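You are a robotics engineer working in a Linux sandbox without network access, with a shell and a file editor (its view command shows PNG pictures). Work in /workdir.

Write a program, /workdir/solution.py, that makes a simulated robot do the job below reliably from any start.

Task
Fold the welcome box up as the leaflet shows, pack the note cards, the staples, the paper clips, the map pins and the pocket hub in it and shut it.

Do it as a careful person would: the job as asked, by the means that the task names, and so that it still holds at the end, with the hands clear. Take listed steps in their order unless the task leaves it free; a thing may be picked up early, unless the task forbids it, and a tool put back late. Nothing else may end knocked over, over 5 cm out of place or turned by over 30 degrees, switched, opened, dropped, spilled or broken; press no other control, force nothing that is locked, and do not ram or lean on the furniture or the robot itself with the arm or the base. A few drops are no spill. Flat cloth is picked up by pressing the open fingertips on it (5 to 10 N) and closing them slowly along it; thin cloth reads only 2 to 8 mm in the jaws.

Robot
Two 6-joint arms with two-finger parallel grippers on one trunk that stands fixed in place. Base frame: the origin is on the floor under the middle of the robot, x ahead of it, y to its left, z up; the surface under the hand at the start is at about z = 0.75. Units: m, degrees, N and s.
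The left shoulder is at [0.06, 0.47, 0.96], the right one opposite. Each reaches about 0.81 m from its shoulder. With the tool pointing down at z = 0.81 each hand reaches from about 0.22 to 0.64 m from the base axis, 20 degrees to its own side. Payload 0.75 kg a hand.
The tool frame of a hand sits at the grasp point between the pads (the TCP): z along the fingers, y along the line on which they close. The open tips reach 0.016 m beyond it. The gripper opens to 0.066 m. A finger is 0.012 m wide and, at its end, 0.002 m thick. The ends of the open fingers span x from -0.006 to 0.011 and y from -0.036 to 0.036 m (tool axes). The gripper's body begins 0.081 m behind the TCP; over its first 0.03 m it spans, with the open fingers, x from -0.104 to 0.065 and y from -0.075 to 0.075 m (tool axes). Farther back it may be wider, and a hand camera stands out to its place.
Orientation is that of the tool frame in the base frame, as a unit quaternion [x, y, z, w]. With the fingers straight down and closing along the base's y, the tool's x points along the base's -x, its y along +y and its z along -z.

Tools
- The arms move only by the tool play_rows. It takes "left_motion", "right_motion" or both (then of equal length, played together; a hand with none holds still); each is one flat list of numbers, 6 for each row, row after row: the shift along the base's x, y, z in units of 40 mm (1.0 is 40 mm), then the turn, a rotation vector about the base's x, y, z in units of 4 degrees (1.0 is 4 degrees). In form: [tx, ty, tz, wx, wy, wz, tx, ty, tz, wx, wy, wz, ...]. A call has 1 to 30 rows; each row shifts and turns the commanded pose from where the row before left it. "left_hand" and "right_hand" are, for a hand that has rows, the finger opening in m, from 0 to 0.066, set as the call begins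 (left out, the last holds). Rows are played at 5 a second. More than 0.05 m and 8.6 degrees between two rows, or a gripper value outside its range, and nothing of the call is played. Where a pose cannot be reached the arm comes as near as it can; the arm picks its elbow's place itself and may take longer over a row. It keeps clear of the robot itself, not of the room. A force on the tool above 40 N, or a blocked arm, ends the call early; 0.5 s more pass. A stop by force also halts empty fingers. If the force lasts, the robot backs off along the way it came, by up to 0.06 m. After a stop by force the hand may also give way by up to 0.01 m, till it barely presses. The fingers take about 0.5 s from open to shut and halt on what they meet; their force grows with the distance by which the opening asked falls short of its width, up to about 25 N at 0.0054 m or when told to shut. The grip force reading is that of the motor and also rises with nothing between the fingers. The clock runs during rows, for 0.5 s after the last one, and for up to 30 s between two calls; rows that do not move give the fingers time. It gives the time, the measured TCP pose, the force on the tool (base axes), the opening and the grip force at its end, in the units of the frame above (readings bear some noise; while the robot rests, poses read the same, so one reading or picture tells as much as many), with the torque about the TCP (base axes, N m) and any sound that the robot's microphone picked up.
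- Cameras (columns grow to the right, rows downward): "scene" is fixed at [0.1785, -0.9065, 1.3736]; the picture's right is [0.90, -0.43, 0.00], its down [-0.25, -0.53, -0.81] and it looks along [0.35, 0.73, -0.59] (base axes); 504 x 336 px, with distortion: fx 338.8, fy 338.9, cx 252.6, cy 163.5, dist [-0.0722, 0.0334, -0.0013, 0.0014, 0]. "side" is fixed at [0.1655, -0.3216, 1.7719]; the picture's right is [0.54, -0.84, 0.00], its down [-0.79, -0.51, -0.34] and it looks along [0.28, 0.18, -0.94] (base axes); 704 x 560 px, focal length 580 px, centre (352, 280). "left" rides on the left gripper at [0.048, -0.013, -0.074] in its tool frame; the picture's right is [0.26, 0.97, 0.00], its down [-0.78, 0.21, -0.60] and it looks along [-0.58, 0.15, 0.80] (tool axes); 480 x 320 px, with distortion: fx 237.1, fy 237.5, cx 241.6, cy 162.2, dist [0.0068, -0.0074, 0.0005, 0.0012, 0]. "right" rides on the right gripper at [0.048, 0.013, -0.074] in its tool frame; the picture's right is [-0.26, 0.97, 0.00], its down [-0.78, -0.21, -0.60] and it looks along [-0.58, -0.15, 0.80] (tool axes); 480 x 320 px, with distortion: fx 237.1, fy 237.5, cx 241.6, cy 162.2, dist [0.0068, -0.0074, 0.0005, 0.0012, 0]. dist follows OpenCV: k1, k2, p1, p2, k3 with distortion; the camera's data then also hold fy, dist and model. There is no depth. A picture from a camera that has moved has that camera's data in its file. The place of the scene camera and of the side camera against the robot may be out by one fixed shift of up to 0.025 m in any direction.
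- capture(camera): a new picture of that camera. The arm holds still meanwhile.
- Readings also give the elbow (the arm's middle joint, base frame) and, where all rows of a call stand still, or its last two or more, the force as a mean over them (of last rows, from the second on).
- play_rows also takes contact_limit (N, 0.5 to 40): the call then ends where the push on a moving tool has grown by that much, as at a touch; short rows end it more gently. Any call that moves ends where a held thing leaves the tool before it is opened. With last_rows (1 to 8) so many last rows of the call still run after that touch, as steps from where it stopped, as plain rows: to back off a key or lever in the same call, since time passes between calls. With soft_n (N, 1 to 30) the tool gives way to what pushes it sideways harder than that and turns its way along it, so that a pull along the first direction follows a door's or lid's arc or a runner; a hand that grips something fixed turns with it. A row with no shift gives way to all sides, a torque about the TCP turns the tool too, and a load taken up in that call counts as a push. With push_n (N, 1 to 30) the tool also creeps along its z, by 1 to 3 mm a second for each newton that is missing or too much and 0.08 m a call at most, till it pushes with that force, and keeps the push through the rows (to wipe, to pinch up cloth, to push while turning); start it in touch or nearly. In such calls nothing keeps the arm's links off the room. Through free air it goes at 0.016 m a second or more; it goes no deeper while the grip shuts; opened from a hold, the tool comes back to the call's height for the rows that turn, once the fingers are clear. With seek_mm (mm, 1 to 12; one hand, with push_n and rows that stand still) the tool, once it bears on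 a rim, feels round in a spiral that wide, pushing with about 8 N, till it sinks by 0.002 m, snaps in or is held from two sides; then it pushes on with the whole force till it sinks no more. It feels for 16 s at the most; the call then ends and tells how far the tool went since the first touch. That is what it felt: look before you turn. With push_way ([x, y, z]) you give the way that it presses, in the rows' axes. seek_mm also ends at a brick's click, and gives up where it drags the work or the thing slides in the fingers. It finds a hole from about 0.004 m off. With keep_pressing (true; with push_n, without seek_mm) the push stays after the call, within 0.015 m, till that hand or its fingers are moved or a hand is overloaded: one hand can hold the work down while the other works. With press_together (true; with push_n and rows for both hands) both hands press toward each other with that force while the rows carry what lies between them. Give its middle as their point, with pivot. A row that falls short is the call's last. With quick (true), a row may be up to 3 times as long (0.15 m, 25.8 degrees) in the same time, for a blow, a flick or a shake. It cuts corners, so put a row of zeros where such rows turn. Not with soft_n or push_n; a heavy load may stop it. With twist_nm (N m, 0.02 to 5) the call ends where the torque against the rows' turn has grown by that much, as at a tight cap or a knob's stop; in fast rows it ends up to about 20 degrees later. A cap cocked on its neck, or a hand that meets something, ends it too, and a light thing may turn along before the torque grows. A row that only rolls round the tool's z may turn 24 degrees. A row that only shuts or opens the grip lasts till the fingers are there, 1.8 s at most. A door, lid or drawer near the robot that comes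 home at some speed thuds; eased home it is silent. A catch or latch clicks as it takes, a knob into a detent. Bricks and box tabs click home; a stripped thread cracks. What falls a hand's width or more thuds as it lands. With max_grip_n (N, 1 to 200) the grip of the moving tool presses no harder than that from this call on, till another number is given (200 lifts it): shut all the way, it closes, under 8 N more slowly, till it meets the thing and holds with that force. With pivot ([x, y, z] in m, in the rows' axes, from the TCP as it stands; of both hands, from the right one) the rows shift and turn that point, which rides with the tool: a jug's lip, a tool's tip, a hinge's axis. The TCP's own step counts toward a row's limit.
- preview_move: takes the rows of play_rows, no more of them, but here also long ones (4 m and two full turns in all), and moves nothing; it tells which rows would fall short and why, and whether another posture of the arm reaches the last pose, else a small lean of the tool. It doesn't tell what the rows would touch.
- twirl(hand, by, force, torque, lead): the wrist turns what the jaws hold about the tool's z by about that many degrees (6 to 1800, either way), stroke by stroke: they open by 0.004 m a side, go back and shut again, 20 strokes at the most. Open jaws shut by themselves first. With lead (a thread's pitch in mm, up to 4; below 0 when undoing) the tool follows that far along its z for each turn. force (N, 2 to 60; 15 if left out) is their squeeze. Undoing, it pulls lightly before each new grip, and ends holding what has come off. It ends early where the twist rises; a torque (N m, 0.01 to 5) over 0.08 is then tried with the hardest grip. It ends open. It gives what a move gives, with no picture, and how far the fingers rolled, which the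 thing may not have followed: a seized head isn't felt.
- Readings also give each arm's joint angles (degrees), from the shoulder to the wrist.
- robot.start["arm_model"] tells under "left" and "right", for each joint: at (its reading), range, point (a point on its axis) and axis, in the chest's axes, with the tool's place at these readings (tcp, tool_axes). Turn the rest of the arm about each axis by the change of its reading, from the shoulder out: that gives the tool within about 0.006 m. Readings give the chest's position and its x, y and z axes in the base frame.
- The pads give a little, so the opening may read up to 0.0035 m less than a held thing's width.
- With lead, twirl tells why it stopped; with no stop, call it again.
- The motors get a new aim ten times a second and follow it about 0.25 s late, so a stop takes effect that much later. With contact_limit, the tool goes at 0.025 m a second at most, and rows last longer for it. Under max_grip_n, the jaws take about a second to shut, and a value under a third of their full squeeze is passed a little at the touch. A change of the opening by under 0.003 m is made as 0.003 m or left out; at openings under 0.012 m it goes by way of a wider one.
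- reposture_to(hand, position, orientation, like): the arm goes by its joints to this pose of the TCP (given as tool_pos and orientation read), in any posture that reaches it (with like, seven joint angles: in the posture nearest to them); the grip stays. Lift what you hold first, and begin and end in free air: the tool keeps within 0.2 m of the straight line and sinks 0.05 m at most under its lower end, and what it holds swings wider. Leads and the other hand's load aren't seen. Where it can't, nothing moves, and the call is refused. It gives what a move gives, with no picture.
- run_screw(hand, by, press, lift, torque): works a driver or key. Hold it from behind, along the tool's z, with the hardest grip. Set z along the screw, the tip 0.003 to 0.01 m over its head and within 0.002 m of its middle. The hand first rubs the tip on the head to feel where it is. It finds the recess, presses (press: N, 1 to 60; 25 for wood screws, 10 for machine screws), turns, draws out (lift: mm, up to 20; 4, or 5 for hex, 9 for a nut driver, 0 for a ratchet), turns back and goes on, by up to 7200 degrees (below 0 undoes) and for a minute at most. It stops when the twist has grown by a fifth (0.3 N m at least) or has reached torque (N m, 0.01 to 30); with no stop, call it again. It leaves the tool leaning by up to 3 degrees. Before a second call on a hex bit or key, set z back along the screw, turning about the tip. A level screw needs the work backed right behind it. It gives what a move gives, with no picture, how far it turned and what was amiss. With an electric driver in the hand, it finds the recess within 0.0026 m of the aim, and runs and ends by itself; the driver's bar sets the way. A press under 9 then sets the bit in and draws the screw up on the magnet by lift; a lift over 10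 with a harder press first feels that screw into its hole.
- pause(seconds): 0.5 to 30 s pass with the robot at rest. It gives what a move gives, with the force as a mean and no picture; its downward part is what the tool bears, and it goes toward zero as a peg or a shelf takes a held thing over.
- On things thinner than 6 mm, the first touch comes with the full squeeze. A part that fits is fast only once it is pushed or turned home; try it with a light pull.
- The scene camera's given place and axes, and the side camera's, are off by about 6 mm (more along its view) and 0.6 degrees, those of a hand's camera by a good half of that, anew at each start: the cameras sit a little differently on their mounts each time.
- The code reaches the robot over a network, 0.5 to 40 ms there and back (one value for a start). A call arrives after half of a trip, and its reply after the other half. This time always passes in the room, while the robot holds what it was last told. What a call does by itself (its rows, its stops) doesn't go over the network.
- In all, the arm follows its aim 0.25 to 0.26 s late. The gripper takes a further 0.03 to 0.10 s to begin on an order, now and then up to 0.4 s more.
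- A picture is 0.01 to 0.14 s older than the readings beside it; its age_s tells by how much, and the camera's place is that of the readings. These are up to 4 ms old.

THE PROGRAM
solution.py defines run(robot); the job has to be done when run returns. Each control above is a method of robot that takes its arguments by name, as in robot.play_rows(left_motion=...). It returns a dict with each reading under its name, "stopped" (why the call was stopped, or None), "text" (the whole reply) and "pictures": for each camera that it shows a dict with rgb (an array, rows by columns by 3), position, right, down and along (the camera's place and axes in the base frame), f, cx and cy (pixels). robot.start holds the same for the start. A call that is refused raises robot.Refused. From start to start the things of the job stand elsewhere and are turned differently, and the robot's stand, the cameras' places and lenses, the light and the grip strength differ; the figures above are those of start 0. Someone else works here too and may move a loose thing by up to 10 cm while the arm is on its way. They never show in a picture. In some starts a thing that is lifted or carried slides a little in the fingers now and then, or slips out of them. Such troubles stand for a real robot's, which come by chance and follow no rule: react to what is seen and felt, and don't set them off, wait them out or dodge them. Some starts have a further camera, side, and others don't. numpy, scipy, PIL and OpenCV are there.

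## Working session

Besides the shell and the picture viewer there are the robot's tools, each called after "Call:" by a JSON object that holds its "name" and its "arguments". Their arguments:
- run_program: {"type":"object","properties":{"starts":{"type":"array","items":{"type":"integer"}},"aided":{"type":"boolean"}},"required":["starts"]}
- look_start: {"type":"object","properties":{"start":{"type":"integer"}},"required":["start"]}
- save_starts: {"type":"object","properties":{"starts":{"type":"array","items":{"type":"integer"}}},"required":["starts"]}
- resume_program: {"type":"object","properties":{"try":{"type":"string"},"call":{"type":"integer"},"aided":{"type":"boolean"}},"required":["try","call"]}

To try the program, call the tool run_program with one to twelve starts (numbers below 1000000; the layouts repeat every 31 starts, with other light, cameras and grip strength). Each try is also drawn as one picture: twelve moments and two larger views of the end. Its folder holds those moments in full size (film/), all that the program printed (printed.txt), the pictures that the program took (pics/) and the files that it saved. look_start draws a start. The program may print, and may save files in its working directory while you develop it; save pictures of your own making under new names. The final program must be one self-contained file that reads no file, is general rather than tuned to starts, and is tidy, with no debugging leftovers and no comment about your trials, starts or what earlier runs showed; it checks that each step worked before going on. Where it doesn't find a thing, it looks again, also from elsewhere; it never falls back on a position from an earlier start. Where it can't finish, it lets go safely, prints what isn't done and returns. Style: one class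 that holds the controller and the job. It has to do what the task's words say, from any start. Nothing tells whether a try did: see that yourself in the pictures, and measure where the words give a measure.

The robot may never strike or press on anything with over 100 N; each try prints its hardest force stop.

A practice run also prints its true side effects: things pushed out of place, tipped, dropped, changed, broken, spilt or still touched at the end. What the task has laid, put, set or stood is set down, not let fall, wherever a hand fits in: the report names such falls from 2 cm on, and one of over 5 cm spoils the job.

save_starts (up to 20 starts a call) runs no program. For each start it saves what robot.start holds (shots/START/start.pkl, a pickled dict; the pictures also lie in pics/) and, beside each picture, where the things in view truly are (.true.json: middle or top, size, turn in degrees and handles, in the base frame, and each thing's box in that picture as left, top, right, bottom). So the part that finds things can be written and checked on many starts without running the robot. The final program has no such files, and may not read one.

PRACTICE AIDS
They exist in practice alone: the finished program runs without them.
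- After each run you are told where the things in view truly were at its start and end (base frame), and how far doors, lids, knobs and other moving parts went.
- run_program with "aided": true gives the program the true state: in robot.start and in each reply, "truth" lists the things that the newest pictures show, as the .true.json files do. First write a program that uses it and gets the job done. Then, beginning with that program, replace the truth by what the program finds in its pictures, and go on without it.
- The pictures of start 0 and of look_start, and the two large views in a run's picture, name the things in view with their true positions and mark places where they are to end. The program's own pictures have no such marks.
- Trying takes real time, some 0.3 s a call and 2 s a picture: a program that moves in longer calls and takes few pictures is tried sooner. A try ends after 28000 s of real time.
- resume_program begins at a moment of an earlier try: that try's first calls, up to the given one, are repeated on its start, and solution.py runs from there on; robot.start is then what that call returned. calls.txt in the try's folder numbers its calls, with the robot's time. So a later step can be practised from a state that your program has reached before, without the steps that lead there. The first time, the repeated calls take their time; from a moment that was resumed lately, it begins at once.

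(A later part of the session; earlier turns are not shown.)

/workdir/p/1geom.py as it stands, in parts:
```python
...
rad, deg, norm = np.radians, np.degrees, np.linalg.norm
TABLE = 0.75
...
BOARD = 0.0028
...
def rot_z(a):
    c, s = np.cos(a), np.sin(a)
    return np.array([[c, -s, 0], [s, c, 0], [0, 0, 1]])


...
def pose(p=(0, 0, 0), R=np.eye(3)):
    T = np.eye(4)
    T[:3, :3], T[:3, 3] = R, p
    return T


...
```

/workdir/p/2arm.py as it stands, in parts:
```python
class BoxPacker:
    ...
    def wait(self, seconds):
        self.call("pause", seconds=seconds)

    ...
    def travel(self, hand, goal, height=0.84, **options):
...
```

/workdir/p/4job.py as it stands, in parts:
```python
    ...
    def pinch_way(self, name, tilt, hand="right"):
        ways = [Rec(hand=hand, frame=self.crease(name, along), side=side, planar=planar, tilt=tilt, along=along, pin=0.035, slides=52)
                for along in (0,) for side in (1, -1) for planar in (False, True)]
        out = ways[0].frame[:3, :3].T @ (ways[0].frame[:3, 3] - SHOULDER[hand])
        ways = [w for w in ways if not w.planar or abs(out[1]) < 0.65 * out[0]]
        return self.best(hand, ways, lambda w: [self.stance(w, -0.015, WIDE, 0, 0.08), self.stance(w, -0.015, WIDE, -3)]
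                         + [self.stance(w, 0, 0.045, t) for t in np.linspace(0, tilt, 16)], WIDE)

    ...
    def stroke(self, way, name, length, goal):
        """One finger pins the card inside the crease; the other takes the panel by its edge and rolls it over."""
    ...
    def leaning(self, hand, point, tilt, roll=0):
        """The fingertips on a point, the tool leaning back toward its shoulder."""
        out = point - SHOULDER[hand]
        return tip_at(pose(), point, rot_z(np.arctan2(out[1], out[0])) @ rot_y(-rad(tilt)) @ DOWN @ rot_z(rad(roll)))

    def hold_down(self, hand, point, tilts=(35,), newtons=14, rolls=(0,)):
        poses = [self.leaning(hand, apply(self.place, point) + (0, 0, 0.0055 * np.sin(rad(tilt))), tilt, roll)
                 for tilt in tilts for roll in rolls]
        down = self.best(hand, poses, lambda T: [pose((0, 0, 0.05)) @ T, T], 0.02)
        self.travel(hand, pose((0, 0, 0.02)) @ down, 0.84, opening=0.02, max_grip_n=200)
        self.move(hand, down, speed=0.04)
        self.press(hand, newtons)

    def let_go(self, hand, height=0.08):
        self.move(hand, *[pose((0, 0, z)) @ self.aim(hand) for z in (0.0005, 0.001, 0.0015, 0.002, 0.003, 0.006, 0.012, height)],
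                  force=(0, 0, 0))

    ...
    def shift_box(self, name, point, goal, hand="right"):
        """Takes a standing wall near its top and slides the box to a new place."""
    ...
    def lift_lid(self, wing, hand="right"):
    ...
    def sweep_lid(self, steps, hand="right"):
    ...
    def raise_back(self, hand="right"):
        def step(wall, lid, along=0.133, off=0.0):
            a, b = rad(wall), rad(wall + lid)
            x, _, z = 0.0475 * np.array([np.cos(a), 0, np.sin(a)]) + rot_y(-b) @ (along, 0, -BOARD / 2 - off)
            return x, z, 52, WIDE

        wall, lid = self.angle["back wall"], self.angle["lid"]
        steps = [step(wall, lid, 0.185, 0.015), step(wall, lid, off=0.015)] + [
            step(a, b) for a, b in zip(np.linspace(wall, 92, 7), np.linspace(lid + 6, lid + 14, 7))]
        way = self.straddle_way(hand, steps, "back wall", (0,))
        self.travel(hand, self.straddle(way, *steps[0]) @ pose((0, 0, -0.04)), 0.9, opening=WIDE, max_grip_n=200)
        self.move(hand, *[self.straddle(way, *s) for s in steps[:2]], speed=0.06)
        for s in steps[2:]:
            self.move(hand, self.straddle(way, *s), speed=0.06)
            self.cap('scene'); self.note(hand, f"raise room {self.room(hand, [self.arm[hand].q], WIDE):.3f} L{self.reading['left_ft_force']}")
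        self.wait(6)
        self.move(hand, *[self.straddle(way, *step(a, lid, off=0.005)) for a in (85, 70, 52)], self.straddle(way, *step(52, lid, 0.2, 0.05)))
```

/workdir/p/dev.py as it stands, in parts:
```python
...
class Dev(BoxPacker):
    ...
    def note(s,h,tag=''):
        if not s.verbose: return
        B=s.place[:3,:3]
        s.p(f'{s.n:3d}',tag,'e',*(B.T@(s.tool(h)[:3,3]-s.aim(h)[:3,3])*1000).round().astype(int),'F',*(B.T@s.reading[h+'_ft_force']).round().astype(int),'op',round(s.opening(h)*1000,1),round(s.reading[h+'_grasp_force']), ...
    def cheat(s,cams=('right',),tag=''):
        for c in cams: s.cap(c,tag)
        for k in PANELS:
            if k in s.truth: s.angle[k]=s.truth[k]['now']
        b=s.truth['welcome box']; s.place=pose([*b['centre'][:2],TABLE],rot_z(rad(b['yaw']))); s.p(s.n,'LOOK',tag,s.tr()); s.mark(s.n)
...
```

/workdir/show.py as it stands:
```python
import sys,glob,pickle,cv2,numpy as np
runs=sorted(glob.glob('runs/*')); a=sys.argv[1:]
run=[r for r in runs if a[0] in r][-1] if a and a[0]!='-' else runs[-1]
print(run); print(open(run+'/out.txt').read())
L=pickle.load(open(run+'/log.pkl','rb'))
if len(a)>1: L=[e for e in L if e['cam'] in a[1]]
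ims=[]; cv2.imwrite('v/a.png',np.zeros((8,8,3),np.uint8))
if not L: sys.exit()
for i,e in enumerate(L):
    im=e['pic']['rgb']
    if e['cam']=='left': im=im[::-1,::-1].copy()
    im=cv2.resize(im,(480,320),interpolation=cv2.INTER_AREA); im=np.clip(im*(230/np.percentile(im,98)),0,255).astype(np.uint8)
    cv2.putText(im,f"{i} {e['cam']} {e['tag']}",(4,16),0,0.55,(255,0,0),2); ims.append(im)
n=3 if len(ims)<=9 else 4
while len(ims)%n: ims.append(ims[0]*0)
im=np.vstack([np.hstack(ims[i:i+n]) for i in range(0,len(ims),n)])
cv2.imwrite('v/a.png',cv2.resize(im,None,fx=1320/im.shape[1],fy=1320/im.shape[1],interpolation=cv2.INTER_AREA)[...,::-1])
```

View /workdir/v/a.png

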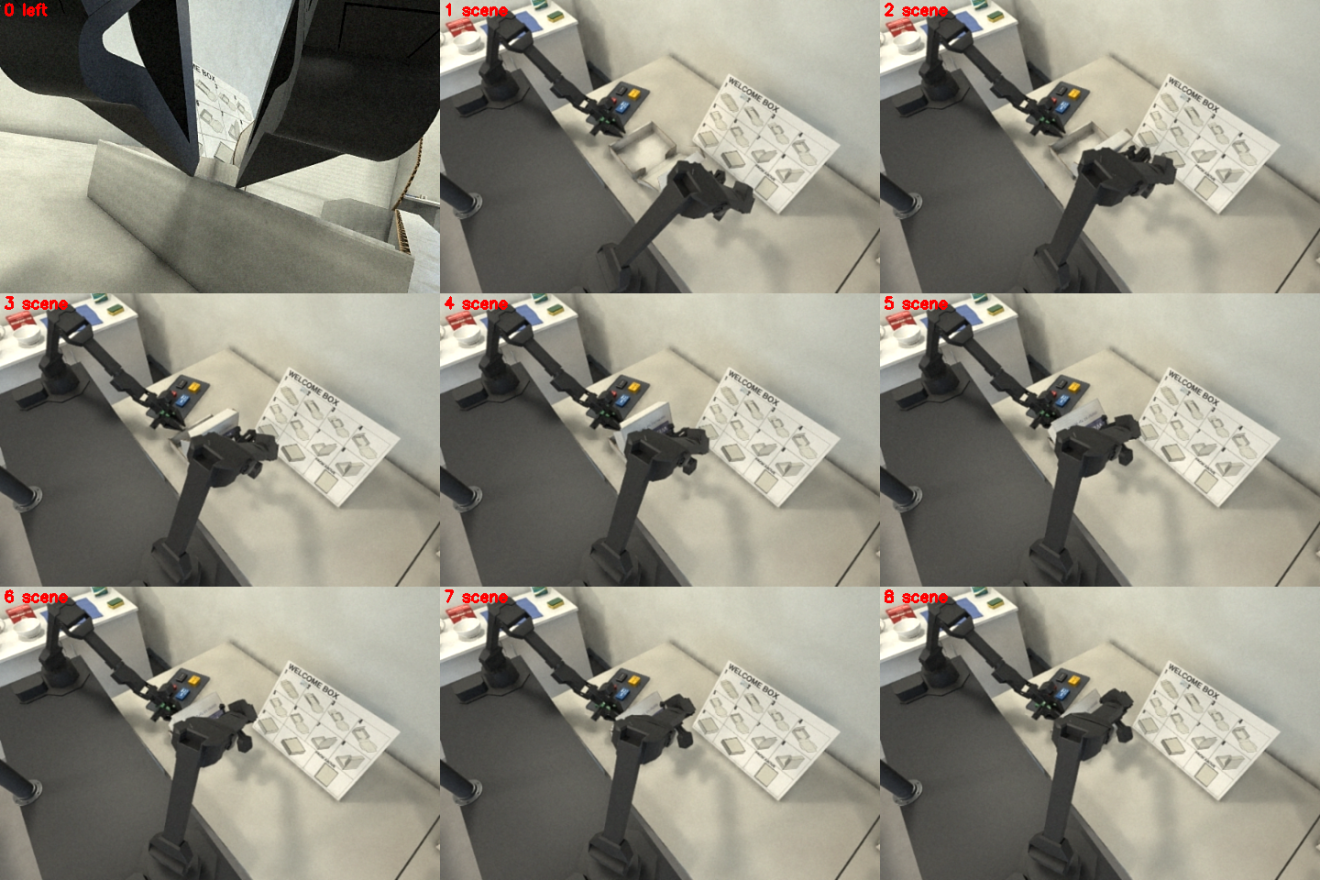

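```bash
cd /workdir
cat > p/x.py <<'EOF'
STATE=('066_start29',434)
def job(d):
    for w in ('left lid wing','right lid wing'):
        way=d.pinch_way(w,50)
        for k in range(2):
            d.stroke(way,w,.0402,152); d.cheat(('right',))
            if d.angle[w]>87: break
    d.verbose=False
    d.shift_box('right side',0.02,pose((0.39,-0.12,TABLE),rot_z(rad(186)))); d.cheat(('left','side'))
    d.travel('right',d.leaning('right',np.array([0.3,-0.36,0.86]),0))
    d.hold_down('left',(0.02,0.0,BOARD),(10,15,20,25,30,35),16,(0,180)); d.cheat(('left',))
    d.lift_lid('right lid wing'); d.cheat(('left','side','right')); d.angle['lid']=-2
    d.raise_back(); d.let_go('left'); d.cheat(('left','side','right','scene'))
    d.verbose=True
    d.hold_down('left',(0.03,-0.080,0.0508),(45,50,55),12); d.note('left','anchor'); d.cheat(('left',))
    b,l=d.angle['back wall'],d.angle['lid']
    steps=[(b,l,0.185,70,0.03),(b,l,0.13,70,0.012),(60,8,0.11,65),(80,12,0.08,60),(88,20,0.07,55),(88,40,0.075,45),(88,55,0.08,38),(88,65,0.09,32),(88,75,0.10,27),(88,83,0.11,23),(88,93,0.12,20)]
    way=d.sweep_lid(steps)
    d.wait(8); d.cheat(('left','side'))
    d.let_go('right'); d.cheat(('left','side','right'))
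    d.let_go('left'); d.wait(10); d.cheat(('left','side','right'))
EOF
sed -i "s/np.linspace(wall, 92, 7)/np.linspace(wall, 80, 7)/" p/4job.py; ./mk
```

```text
(no output)
```

Call:
{"name": "resume_program", "arguments": {"try": "066_start29", "call": 434, "aided": true}}

```text
start 29: the program ran to its end; ended at 985 s after 125 calls; force stops 0; side effects: kit box roll is still touched; kit box lid is still touched; picture: runs/071_start29/film.png
truly, at the start (base frame, m): welcome box middle [0.407, -0.18, 0.751], turned 160.0 degrees; note cards middle [0.367, 0.118, 0.763], turned 119.0 degrees; welcome box inside top [0.406, -0.181, 0.753], turned 160.0 degrees; staples middle [0.456, 0.13, 0.762], turned -156.0 degrees; paper clips middle [0.426, 0.189, 0.764], turned -151.0 degrees; map pins middle [0.545, 0.169, 0.764], turned -158.0 degrees; pocket hub middle [0.514, 0.229, 0.762], turned -152.0 degrees; welcome box right front ear middle [0.326, -0.036, 0.751], turned to -0.0 degrees (shut 90.0, open 0.0); welcome box right side middle [0.289, -0.137, 0.751], turned to 0.0 degrees (shut 90.0, open 0.0); welcome box right back ear middle [0.253, -0.235, 0.751], turned to 0.0 degrees (shut 90.0, open 0.0); welcome box front wall middle [0.443, -0.08, 0.751], turned to -0.0 degrees (shut 90.0, open 0.0); goods tray middle [0.455, 0.161, 0.754], turned 116.0 degrees; welcome box wall top middle [0.452, -0.055, 0.751], turned to -0.0 degrees (shut 90.0, open 0.0); welcome box inner wall middle [0.462, -0.029, 0.751], turned to -0.0 degrees (shut 90.0, open 0.0); welcome box back wall middle [0.37, -0.279, 0.751], turned to -0.0 degrees (shut 90.0, open 0.0); welcome box right lid wing middle [0.226, -0.337, 0.751], turned to 0.0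 degrees (shut 90.0, open 0.0)
truly, at the end (base frame, m): welcome box middle [0.392, -0.122, 0.752], turned -174.0 degrees; note cards middle [0.367, 0.118, 0.763], turned 119.0 degrees; staples middle [0.456, 0.13, 0.762], turned -156.0 degrees; paper clips middle [0.426, 0.189, 0.764], turned -151.0 degrees; map pins middle [0.545, 0.169, 0.764], turned -158.0 degrees; pocket hub middle [0.514, 0.229, 0.762], turned -152.0 degrees; welcome box lid flap middle [0.387, -0.071, 0.86], turned to 102.4 degrees (shut 90.0, open 0.0); welcome box wall top middle [0.384, -0.043, 0.799], turned to 92.5 degrees (shut 90.0, open 0.0); welcome box front wall middle [0.384, -0.04, 0.776], turned to 89.4 degrees (shut 90.0, open 0.0); welcome box inner wall middle [0.385, -0.047, 0.776], turned to 86.7 degrees (shut 90.0, open 0.0); welcome box lid middle [0.394, -0.143, 0.839], turned to 65.7 degrees (shut 90.0, open 0.0); welcome box right lid wing middle [0.298, -0.14, 0.825], turned to 93.9 degrees (shut 90.0, open 0.0); welcome box right side middle [0.291, -0.132, 0.776], turned to 89.9 degrees (shut 90.0, open 0.0); welcome box left lid wing middle [0.488, -0.121, 0.825], turned to 96.0 degrees (shut 90.0, open 0.0); welcome box left side middle [0.493, -0.112, 0.776], turned to 89.6 degrees (shut 90.0, open 0.0); welcome box back wall middle [0.401, -0.206, 0.777], turned to 83.2 degrees (shut 90.0, open 0.0)
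truly, parts that move: welcome box right front ear turns from 90 (shut) to 0 (open) degrees: -0 at the start, -0 to -0 on the way, -0 at the end; welcome box right side turns from 90 (shut) to 0 (open) degrees: 0 at the start, 0 to 90 on the way, 89.9 at the end; welcome box right back ear turns from 90 (shut) to 0 (open) degrees: 0 at the start, 0 to 89 on the way, 88.9 at the end; welcome box front wall turns from 90 (shut) to 0 (open) degrees: -0 at the start, -0 to 90.5 on the way, 89.4 at the end; welcome box wall top turns from 90 (shut) to 0 (open) degrees: -0 at the start, -0 to 92.5 on the way, 92.5 at the end; welcome box inner wall turns from 90 (shut) to 0 (open) degrees: -0 at the start, -0 to 86.7 on the way, 86.7 at the end; welcome box back wall turns from 90 (shut) to 0 (open) degrees: -0 at the start, -0 to 90.5 on the way, 83.2 at the end; welcome box right lid wing turns from 90 (shut) to 0 (open) degrees: 0 at the start, 0 to 159.4 on the way, 93.9 at the end
```

```bash
cd /workdir; python3 show.py | grep -v " over \| down "
```

```text
runs/071_start29
440 closed pin 0.035 e 1 0 0 F -1 -1 22 op 48.6 0 box 0.394 -0.162 179 
441 tilt 12 asked 0.032 e 0 0 0 F -9 -1 18 op 34.7 5 box 0.394 -0.162 179  llw=127
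442 tilt 25 asked 0.028 e 1 0 0 F -3 -2 19 op 29.2 0 box 0.394 -0.162 179  llw=136
443 tilt 38 asked 0.022 e 2 0 -1 F 0 3 28 op 19.7 0 box 0.394 -0.162 179  llw=151
444 tilt 50 asked 0.014 e 2 0 -2 F -1 0 31 op 12.6 0 box 0.394 -0.162 179  llw=161
447 untilted e 1 -1 0 F 0 -1 11 op 65.6 0 box 0.394 -0.162 179  llw=96
449 LOOK  box 0.393 -0.163 179 
455 closed pin 0.035 e -1 -2 0 F 2 -1 20 op 55.8 0 box 0.393 -0.163 179 
456 tilt 12 asked 0.033 e 3 -2 0 F 9 2 23 op 33.3 0 box 0.391 -0.162 179  rlw=102
457 tilt 25 asked 0.030 e 2 -2 -1 F 11 1 27 op 28.6 0 box 0.391 -0.162 179  rlw=121
458 tilt 38 asked 0.023 e 2 -2 -1 F 13 2 26 op 21.4 0 box 0.391 -0.162 179  rlw=140
459 tilt 50 asked 0.014 e 1 -2 -2 F 13 2 27 op 11.6 0 box 0.391 -0.162 179  rlw=159
462 untilted e -4 -3 1 F -3 -1 6 op 66.0 0 box 0.398 -0.162 179  rlw=94
464 LOOK  box 0.397 -0.162 179 
473 LOOK  box 0.393 -0.125 -174 
481 LOOK  box 0.392 -0.123 -174 
498 LOOK  box 0.392 -0.123 -174  bw=13
523 LOOK  box 0.392 -0.122 -174  bw=36
529 anchor e -1 -1 2 F 0 2 12 op 20.4 0 box 0.392 -0.122 -174 
530 LOOK  box 0.392 -0.122 -174 
534 sweep [36.3   -0.     0.13  70.     0.012] room 0.011 L[0.9, -2.9, 11.7] e 0 1 0 F 0 1 2 op 11.9 0 box 0.392 -0.122 -174 
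536 sweep [60.    8.    0.11 65.  ] room 0.002 L[-0.4, -1.1, 13.0] e 0 1 -2 F -2 2 -3 op 11.9 0 box 0.392 -0.122 -174  bw=64 l=3
538 sweep [80.   12.    0.08 60.  ] room -0.004 L[0.6, -0.7, 13.2] e -1 2 0 F 2 0 -1 op 11.9 0 box 0.392 -0.122 -174  bw=85 l=6
540 sweep [88.   20.    0.07 55.  ] room -0.003 L[-0.8, 0.2, 12.9] e -3 5 0 F 2 3 2 op 11.9 0 box 0.392 -0.122 -174 tilt1 bw=90 l=14
542 sweep [88.    40.     0.075 45.   ] room -0.003 L[-0.3, 1.4, 13.9] e -4 6 0 F 1 4 -1 op 11.9 0 box 0.392 -0.122 -174 tilt2 lbe=90 l=35
544 sweep [88.   55.    0.08 38.  ] room 0.011 L[-0.3, -0.4, 14.8] e -4 5 0 F 3 4 2 op 11.9 0 box 0.392 -0.122 -174 tilt1 l=52
546 sweep [88.   65.    0.09 32.  ] room 0.023 L[-0.1, -1.1, 13.9] e -4 4 0 F 3 4 1 op 11.9 0 box 0.392 -0.122 -174 tilt1 l=63
548 sweep [88.  75.   0.1 27. ] room 0.030 L[-0.1, -1.8, 13.0] e -3 3 0 F 3 4 2 op 11.9 0 box 0.392 -0.122 -174 tilt1 l=74
550 sweep [88.   83.    0.11 23.  ] room 0.020 L[0.6, -2.4, 13.1] e -2 2 1 F 2 4 2 op 11.9 0 box 0.392 -0.122 -174 tilt1 l=82
552 sweep [88.   93.    0.12 20.  ] room 0.009 L[0.5, -2.7, 13.0] e -2 1 0 F 2 3 1 op 11.9 0 box 0.392 -0.122 -174 tilt1 l=92
555 LOOK  box 0.392 -0.122 -174 
559 LOOK  box 0.392 -0.122 -174  bw=83 l=66
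solution.py", line 779, in run
    try: job(d)
         ~~~^^^
  File "solution.py", line 803, in job
    d.let_go('left'); d.wait(10); d.cheat(('left','side','right'))
    ~~~~~~~~^^^^^^^^
  File "solution.py", line 585, in let_go
    self.move(hand, *[pose((0, 0, z)) @ self.aim(hand) for z in (0.0005, 0.001, 0.0015, 0.002, 0.003, 0.006, 0.012, height)],
    ~~~~~~~~~^^^^^^^^^^^^^^^^^^^^^^^^^^^^^^^^^^^^^^^^^^^^^^^^^^^^^^^^^^^^^^^^^^^^^^^^^^^^^^^^^^^^^^^^^^^^^^^^^^^^^^^^^^^^^^^^
              force=(0, 0, 0))
              ^^^^^^^^^^^^^^^^
  File "solution.py", line 385, in move
    raise Trouble(f"the {hand} arm can't follow its path")
<run_path>.Trouble: the left arm can't follow its path

real 208 calls 559
```

```bash
cd /workdir
cat src/flat.py src/kin.py t2.py; ls shots/29 shots/29/pics
```

```text
from scipy.optimize import least_squares
TH=0.0028
HALF=[[(0,-0.1835),(0.039,-0.1835)],[(0.041,-0.1868),(0.072,-0.1868)],[(0.074,-0.1835),(0.0954,-0.1835),(0.0987,-0.141)],
 [(0.1045,-0.1395),(0.1374,-0.1395),(0.1475,-0.1187),(0.1475,-0.08)],[(0.149,-0.078),(0.149,0.078)],[(0.1475,0.08),(0.1475,0.113),(0.137,0.132),(0.112,0.132)],
 [(0.1087,0.139),(0.121,0.1494),(0.131,0.1643),(0.137,0.1785),(0.137,0.259),(0.098,0.274)],[(0.0918,0.2835),(0.08,0.321),(0,0.321)]]
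DARK=[((0.039,-0.0765),(0.073,-0.0765),0.0047),((0.1034,-0.131),(0.1034,-0.081),0.0023),((0.1027,0.079),(0.1027,0.129),0.0036)]
CREASE=[((0.1015,-0.075),(0.1015,0.075)),((0,0.0816),(0.097,0.0816)),((0,0.1291),(0.093,0.1291)),((0,0.2823),(0.088,0.2823)),((0.0968,0.14),(0.0968,0.27)),((0.107,0.0782),(0.145,0.0782)),((0.107,-0.0782),(0.145,-0.0782)),((0,-0.0816),(0.034,-0.0816))]
def flat_segments(step=0.015):
    S=[]
    def add(a,b,kind,w,idx):
        a=np.array(a);b=np.array(b);n=max(1,int(round(np.linalg.norm(b-a)/step)))
        t=unit(b-a); nrm=np.array([t[1],-t[0]])
        for sg in (1,-1):
            m=np.array([sg,1])
            for i in range(n):
                S.append((*((a+(b-a)*i/n)*m),*((a+(b-a)*(i+1)/n)*m),*(nrm*m),kind,w,idx))
    k=0
    for ch in HALF:
        for a,b in zip(ch,ch[1:]): add(a,b,0,0,k); k+=1
    for a,b,w in DARK: add(a,b,1,w,k); k+=1
    for a,b in CREASE: add(a,b,2,0.005,k); k+=1
    return np.array(S)
SEG=flat_segments()
def sample(img,uv):
    sh=uv.shape[:-1]; uv=uv.reshape(sh[0],-1,2).astype(np.float32)
    return cv2.remap(img,uv[...,0],uv[...,1],cv2.INTER_LINEAR,borderValue=np.nan).reshape(sh)
from scipy.ndimage import gaussian_filter1d as g1
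def logimg(c,hand=True):
    g=c.rgb.astype(np.float32).mean(2); L=np.log(g+8)
    if hand:
        gb=cv2.GaussianBlur(g,(0,0),1.2)
        dark=(gb<0.3*np.percentile(gb,85)).astype(np.uint8)
        dark=cv2.morphologyEx(dark,cv2.MORPH_OPEN,np.ones((9,9),np.uint8))
        L[cv2.dilate(dark,np.ones((7,7),np.uint8))>0]=np.nan
    return L
def responses(c,L,T,B,rng):
    z=np.full((len(SEG),1),TH)
    A=app(B,np.c_[SEG[:,0:2],z]);E=app(B,np.c_[SEG[:,2:4],z]);M=(A+E)/2
    N=np.c_[SEG[:,4:6],0*z]@B[:3,:3].T
    view=T[:3,3]-M; view/=np.linalg.norm(view,axis=1)[:,None]
    face=(view*N).sum(1)
    dz=np.where(SEG[:,6]==0,np.where(face>0,-TH*0.5,0),np.where(SEG[:,6]==1,0,0))
    for X in (A,E,M): X[:,2]+=dz
    a=c.proj(A,T);e=c.proj(E,T);m=c.proj(M,T)
    t=e-a;n=np.c_[t[:,1],-t[:,0]];n/=np.linalg.norm(n,axis=1)[:,None]+1e-9
    sc=((c.proj(M+N*0.001,T)-m)*n).sum(1); n*=np.sign(sc)[:,None]; sc=np.abs(sc)*1000
    o=np.arange(-rng-6,rng+6.01,0.5); s=np.linspace(-0.45,0.45,9)
    uv=m[:,None,None]+o[None,:,None,None]*n[:,None,None]+s[None,None,:,None]*t[:,None,None]
    p=sample(L,uv).mean(2)
    R=np.zeros_like(p)
    k=SEG[:,6]
    R[k==0]=-g1(p[k==0],1.6,axis=1,order=1,truncate=3)*8
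    R[k==1]=g1(p[k==1],3,axis=1,order=2,truncate=3.5)*25
    R[k==2]=g1(p[k==2]-np.nanmean(L),4,axis=1,order=2,truncate=3)*60
    R[k==1]=g1(p[k==1]-np.nanmean(L),3,axis=1,order=2,truncate=3.5)*25
    R=R[:,12:-12]; o=o[12:-12]
    ok=np.isfinite(R[:,len(o)//2])&(app(inv(T),M)[:,2]>0.03)
    return M,m,n,o,np.nan_to_num(R),ok,face
def peaks(R,o,sig):
    pk=(R[:,1:-1]>R[:,:-2])&(R[:,1:-1]>=R[:,2:])&(R[:,:-2]!=0)&(R[:,2:]!=0)
    W=R[:,1:-1]*pk*np.exp(-0.5*(o[1:-1]/sig)**2)
    i=W.argmax(1)+1; j=np.arange(len(R)); a,b,c=R[j,i-1],R[j,i],R[j,i+1]
    return o[i]+0.25*(a-c)/np.minimum(a-2*b+c,-1e-9),np.where(W.max(1)>0,b,0)
def nudge(T,x): return pose(T[:3,3]+x[:3],rotm(x[3:])@T[:3,:3])
def fit_cam(c,B,T0=None,hand=True,search=True):
    L=logimg(c,hand); T0=c.T if T0 is None else T0; T=T0
    if search:
        M,m,n,o,R,ok,_=responses(c,L,T,B,45)
        R=g1(np.clip(R,0,0.15),2,axis=1); best=-1
        g=np.arange(-32,32.1,1.5); D=np.stack(np.meshgrid(g,g),-1).reshape(-1,2); mc=m-[240,110]
        for ro in rad(np.arange(-7,7.1,1)):
          for sc in (-0.04,-0.02,0,0.02,0.04):
            off=D@n.T+((np.c_[-mc[:,1],mc[:,0]]*ro+mc*sc)*n).sum(1)
            v=R[np.arange(len(R)),np.clip(np.round((off-o[0])*2).astype(int),0,len(o)-1)].sum(1)
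            if v.max()>best: best=v.max(); bo=off[v.argmax()]
        f=lambda x: np.r_[(((c.proj(M,nudge(T0,x))-m)*n).sum(1)-bo)[ok]/3,x[:3]/0.01,x[3:]/0.1]
        x=least_squares(f,np.zeros(6)).x; T=nudge(T0,x)
    else: x=np.zeros(6)
    for rng in (7,5,3,2.5):
        M,m,n,o,R,ok,face=responses(c,L,T,B,rng)
        d,st=peaks(R,o,rng*0.7); ok&=st>0.03
        w=np.minimum(st/0.1,1)*np.where(SEG[:,6]==2,0.7,1)*np.where((SEG[:,6]==0)&(face>0.1),0.4,1)
        for it in range(3):
            e=((c.proj(M,nudge(T0,x))-m)*n).sum(1)-d
            ww=w/np.sqrt(1+(e/(rng*0.25))**2)
            f=lambda x: np.r_[((((c.proj(M,nudge(T0,x))-m)*n).sum(1)-d)*ww)[ok]/0.5,x[:3]/0.015,x[3:]/0.1]
            x=least_squares(f,x,method='lm').x
        T=nudge(T0,x)
    e=((c.proj(M,T)-m)*n).sum(1)-d; ok&=np.abs(e)<1.5
    return T,dict(P=app(inv(B),M)[ok],uv=(m+n*d[:,None])[ok],n=n[ok],w=w[ok],e=e[ok],seg=SEG[ok],face=face[ok])
def draw(c,T,B,z=1):
    im=cv2.resize(c.rgb,None,fx=z,fy=z,interpolation=cv2.INTER_CUBIC).copy()
    for s in SEG:
        P=app(B,[[s[0],s[1],TH],[s[2],s[3],TH]])
        if app(inv(T),P)[:,2].min()<0.03: continue
        p=(((c.proj(P,T)+0.5)*z-0.5)*16).astype(int)
        cv2.line(im,tuple(map(int,p[0])),tuple(map(int,(p[0]+p[1])//2)),(255,0,0),1,cv2.LINE_AA,4)
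    return im
import numpy as np, cv2, time, pickle
from scipy.spatial.transform import Rotation as Rot
np.set_printoptions(precision=4,suppress=True,linewidth=200)
rad=np.radians; deg=np.degrees
SHOULDER={'left':np.array([0.06,0.47,0.96]),'right':np.array([0.06,-0.47,0.96])}
SIGN={'left':np.array([-1,1,1,-1,1,-1.]),'right':np.ones(6)}
QLO=rad([-175,-104,2,-175,-105,-175]); QHI=rad([175,70,178,175,126,175])
def Rx(a): c,s=np.cos(a),np.sin(a); return np.array([[1,0,0],[0,c,-s],[0,s,c]])
def Ry(a): c,s=np.cos(a),np.sin(a); return np.array([[c,0,s],[0,1,0],[-s,0,c]])
def Rz(a): c,s=np.cos(a),np.sin(a); return np.array([[c,-s,0],[s,c,0],[0,0,1]])
def pose(p,R=np.eye(3)):
    T=np.eye(4); T[:3,:3]=R; T[:3,3]=p; return T
def inv(T): return pose(-T[:3,:3].T@T[:3,3],T[:3,:3].T)
def unit(v): v=np.asarray(v,float); return v/np.linalg.norm(v)
def app(T,p): return np.asarray(p,float)@T[:3,:3].T+T[:3,3]
def frame(z,y):
    z=unit(z); y=np.asarray(y,float); y=unit(y-z*(y@z)); return np.c_[np.cross(y,z),y,z]
def links(h,q):
    T=pose(SHOULDER[h],Rz(q[0])); out=[T]
    for p,R in (([0,0,0],Ry(q[1])),([0.05955,0,0.3],Ry(q[2])),([0,0,0.2],Rz(q[3])),([0,0,0.1],Ry(q[4])),([0,0,0.1998],Rz(q[5]))):
        T=T@pose(p,R); out.append(T)
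    return out
def fk(h,q): return links(h,q)[-1]
def ik(h,T,near=None):
    w=T[:3,3]-0.1998*T[:3,2]-SHOULDER[h]
    q1=np.arctan2(w[1],w[0]); r=np.hypot(w[0],w[1]); d=np.linalg.norm(w)
    a=np.hypot(0.05955,0.3); b=0.3; off=np.arctan2(0.05955,0.3)
    c=(d*d-a*a-b*b)/(2*a*b)
    if abs(c)>1: return None
    e=np.arccos(c)
    q2=np.arctan2(r,w[2])-np.arctan2(b*np.sin(e),a+b*np.cos(e))-off; q3=e+off
    M=(Rz(q1)@Ry(q2+q3)).T@T[:3,:3]
    q5=np.arccos(np.clip(M[2,2],-1,1)); q4=np.arctan2(M[1,2],M[0,2]); q6=np.arctan2(M[2,1],-M[2,0])
    q=np.array([q1,q2,q3,q4,q5,q6])
    if near is not None:
        alt=q+[0,0,0,np.pi,-2*q5,np.pi]
        c=[near+(x-near+np.pi)%(2*np.pi)-np.pi for x in (q,alt)]
        q=min(c,key=lambda x:np.abs(x-near).sum())
    return q
def margin(q): return -99 if q is None else deg(min((q-QLO).min(),(QHI-q).min()))
def rotvec(R): return Rot.from_matrix(R).as_rotvec()
def rotm(v): return Rot.from_rotvec(v).as_matrix()
def between(A,B,s): return pose(A[:3,3]+(B[:3,3]-A[:3,3])*s,rotm(rotvec(B[:3,:3]@A[:3,:3].T)*s)@A[:3,:3])
class Cam:
    def __init__(s,p):
        s.rgb=p['rgb']; s.K=np.array([[p['f'],0,p['cx']],[0,p.get('fy',p['f']),p['cy']],[0,0,1.]])
        s.dist=np.array(p.get('dist',np.zeros(5)),float)
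        R=Rot.from_matrix(np.c_[p['right'],p['down'],p['along']]).as_matrix()
        s.T=pose(p['position'],R)
    def proj(s,P,T=None):
        c=app(inv(s.T if T is None else T),P); z=np.maximum(c[...,2],1e-3)
        x=c[...,0]/z; y=c[...,1]/z; r2=np.minimum(x*x+y*y,2.0); k1,k2,p1,p2,k3=s.dist
        g=1+r2*(k1+r2*(k2+r2*k3))
        u=x*g+2*p1*x*y+p2*(r2+2*x*x); v=y*g+p1*(r2+2*y*y)+2*p2*x*y
        return np.stack([u*s.K[0,0]+s.K[0,2],v*s.K[1,1]+s.K[1,2]],-1)
exec(open('src/kin.py').read()); exec(open('src/flat.py').read())
import sys
AX=[2,1,1,2,1,2]
MASS=[(1,0.79,[0.02,0,0.22]),(2,0.32,[0,0,0.105]),(3,0.41,[0,0.0,0.05]),(4,0.12,[0,0,0.047]),(5,0.6,[-0.012,0,-0.11])]
def torques(h,q):
    L=links(h,q); t=np.zeros(6)
    for i,m,c in MASS:
        p=app(L[i],c)
        for j in range(i+1): t[j]+=np.cross(p-L[j][:3,3],[0,0,-9.81*m])@L[j][:3,AX[j]]
    return t
for run in ['005_start20','005_start29']:
  D=pickle.load(open(f'v/cal_{run}.pkl','rb'))
  for h in ['right','left']:
    E=[e for e in D if e['h']==h and len(e['o']['e'])>25]
    for e in E: e['c']=Cam(e['pic']); e['tau']=torques(h,e['q']); e['X']=inv(fk(h,e['q']))@e['C']; e['P']=app(e['B'],e['o']['P'])
    print(run,h,'fk-vs-read',np.mean([inv(fk(h,e['q']))@e['M'] for e in E],0)[:3,3]*1000,np.std([inv(fk(h,e['q']))@e['M'] for e in E],0)[:3,3]*1000)
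    for name,use in [('off',[0]),('off+sag',[0,1]),('off+play',[0,2]),('off+sag+play',[0,1,2]),('all+scale',[0,1,2,3])]:
        def res(x,split=False):
            out=[]
            P=np.zeros((4,6)); P[use]=x[6:].reshape(-1,6)
            for e in E:
                q=e['q']+P[0]+P[1]*e['tau']/[1,3,2,.5,.5,.1]+P[2]*np.tanh(e['tau']/[1,.1,.1,.03,.03,.01])+P[3]*e['q']
                T=fk(h,q)@e['X']@pose(x[:3],rotm(x[3:6])); o=e['o']
                out.append(((e['c'].proj(e['P'],T)-o['uv'])*o['n']).sum(1)*o['w'])
            if split: return out
            return np.r_[np.concatenate(out),x[:3]/0.003,x[3:6]/0.006,x[6:]/0.03]
        r=least_squares(res,np.zeros(6+6*len(use)),method='lm')
        print(' ',name,'rms',np.concatenate(res(r.x,1)).std().round(2),'cam',(r.x[:3]*1000).round(1),deg(r.x[3:6]).round(2),*deg(r.x[6:]).round(2).reshape(-1,6))
    print(np.array([x.std() for x in res(r.x,1)]).round(1))
shots/29:
pics
start.pkl

shots/29/pics:
000_left.json
000_left.png
000_left.true.json
000_right.json
000_right.png
000_right.true.json
000_scene.json
000_scene.png
000_scene.true.json
000_side.json
000_side.png
000_side.true.json
```

```bash
cd /workdir; python3 - <<'EOF'
import pickle,cv2,numpy as np
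ims=[]
for n in range(0,30):
    s=pickle.load(open(f'shots/{n}/start.pkl','rb'))
    im=s['pictures']['scene']['rgb'].copy(); im=cv2.resize(im,(300,200),interpolation=cv2.INTER_AREA)
    cv2.putText(im,f"{n}{'s' if 'side' in s['pictures'] else ''}",(4,16),0,0.55,(255,0,0),2); ims.append(im)
cv2.imwrite('v/b.png',np.vstack([np.hstack(ims[i:i+5]) for i in range(0,30,5)])[...,::-1])
EOF
```

```text
(no output)
```

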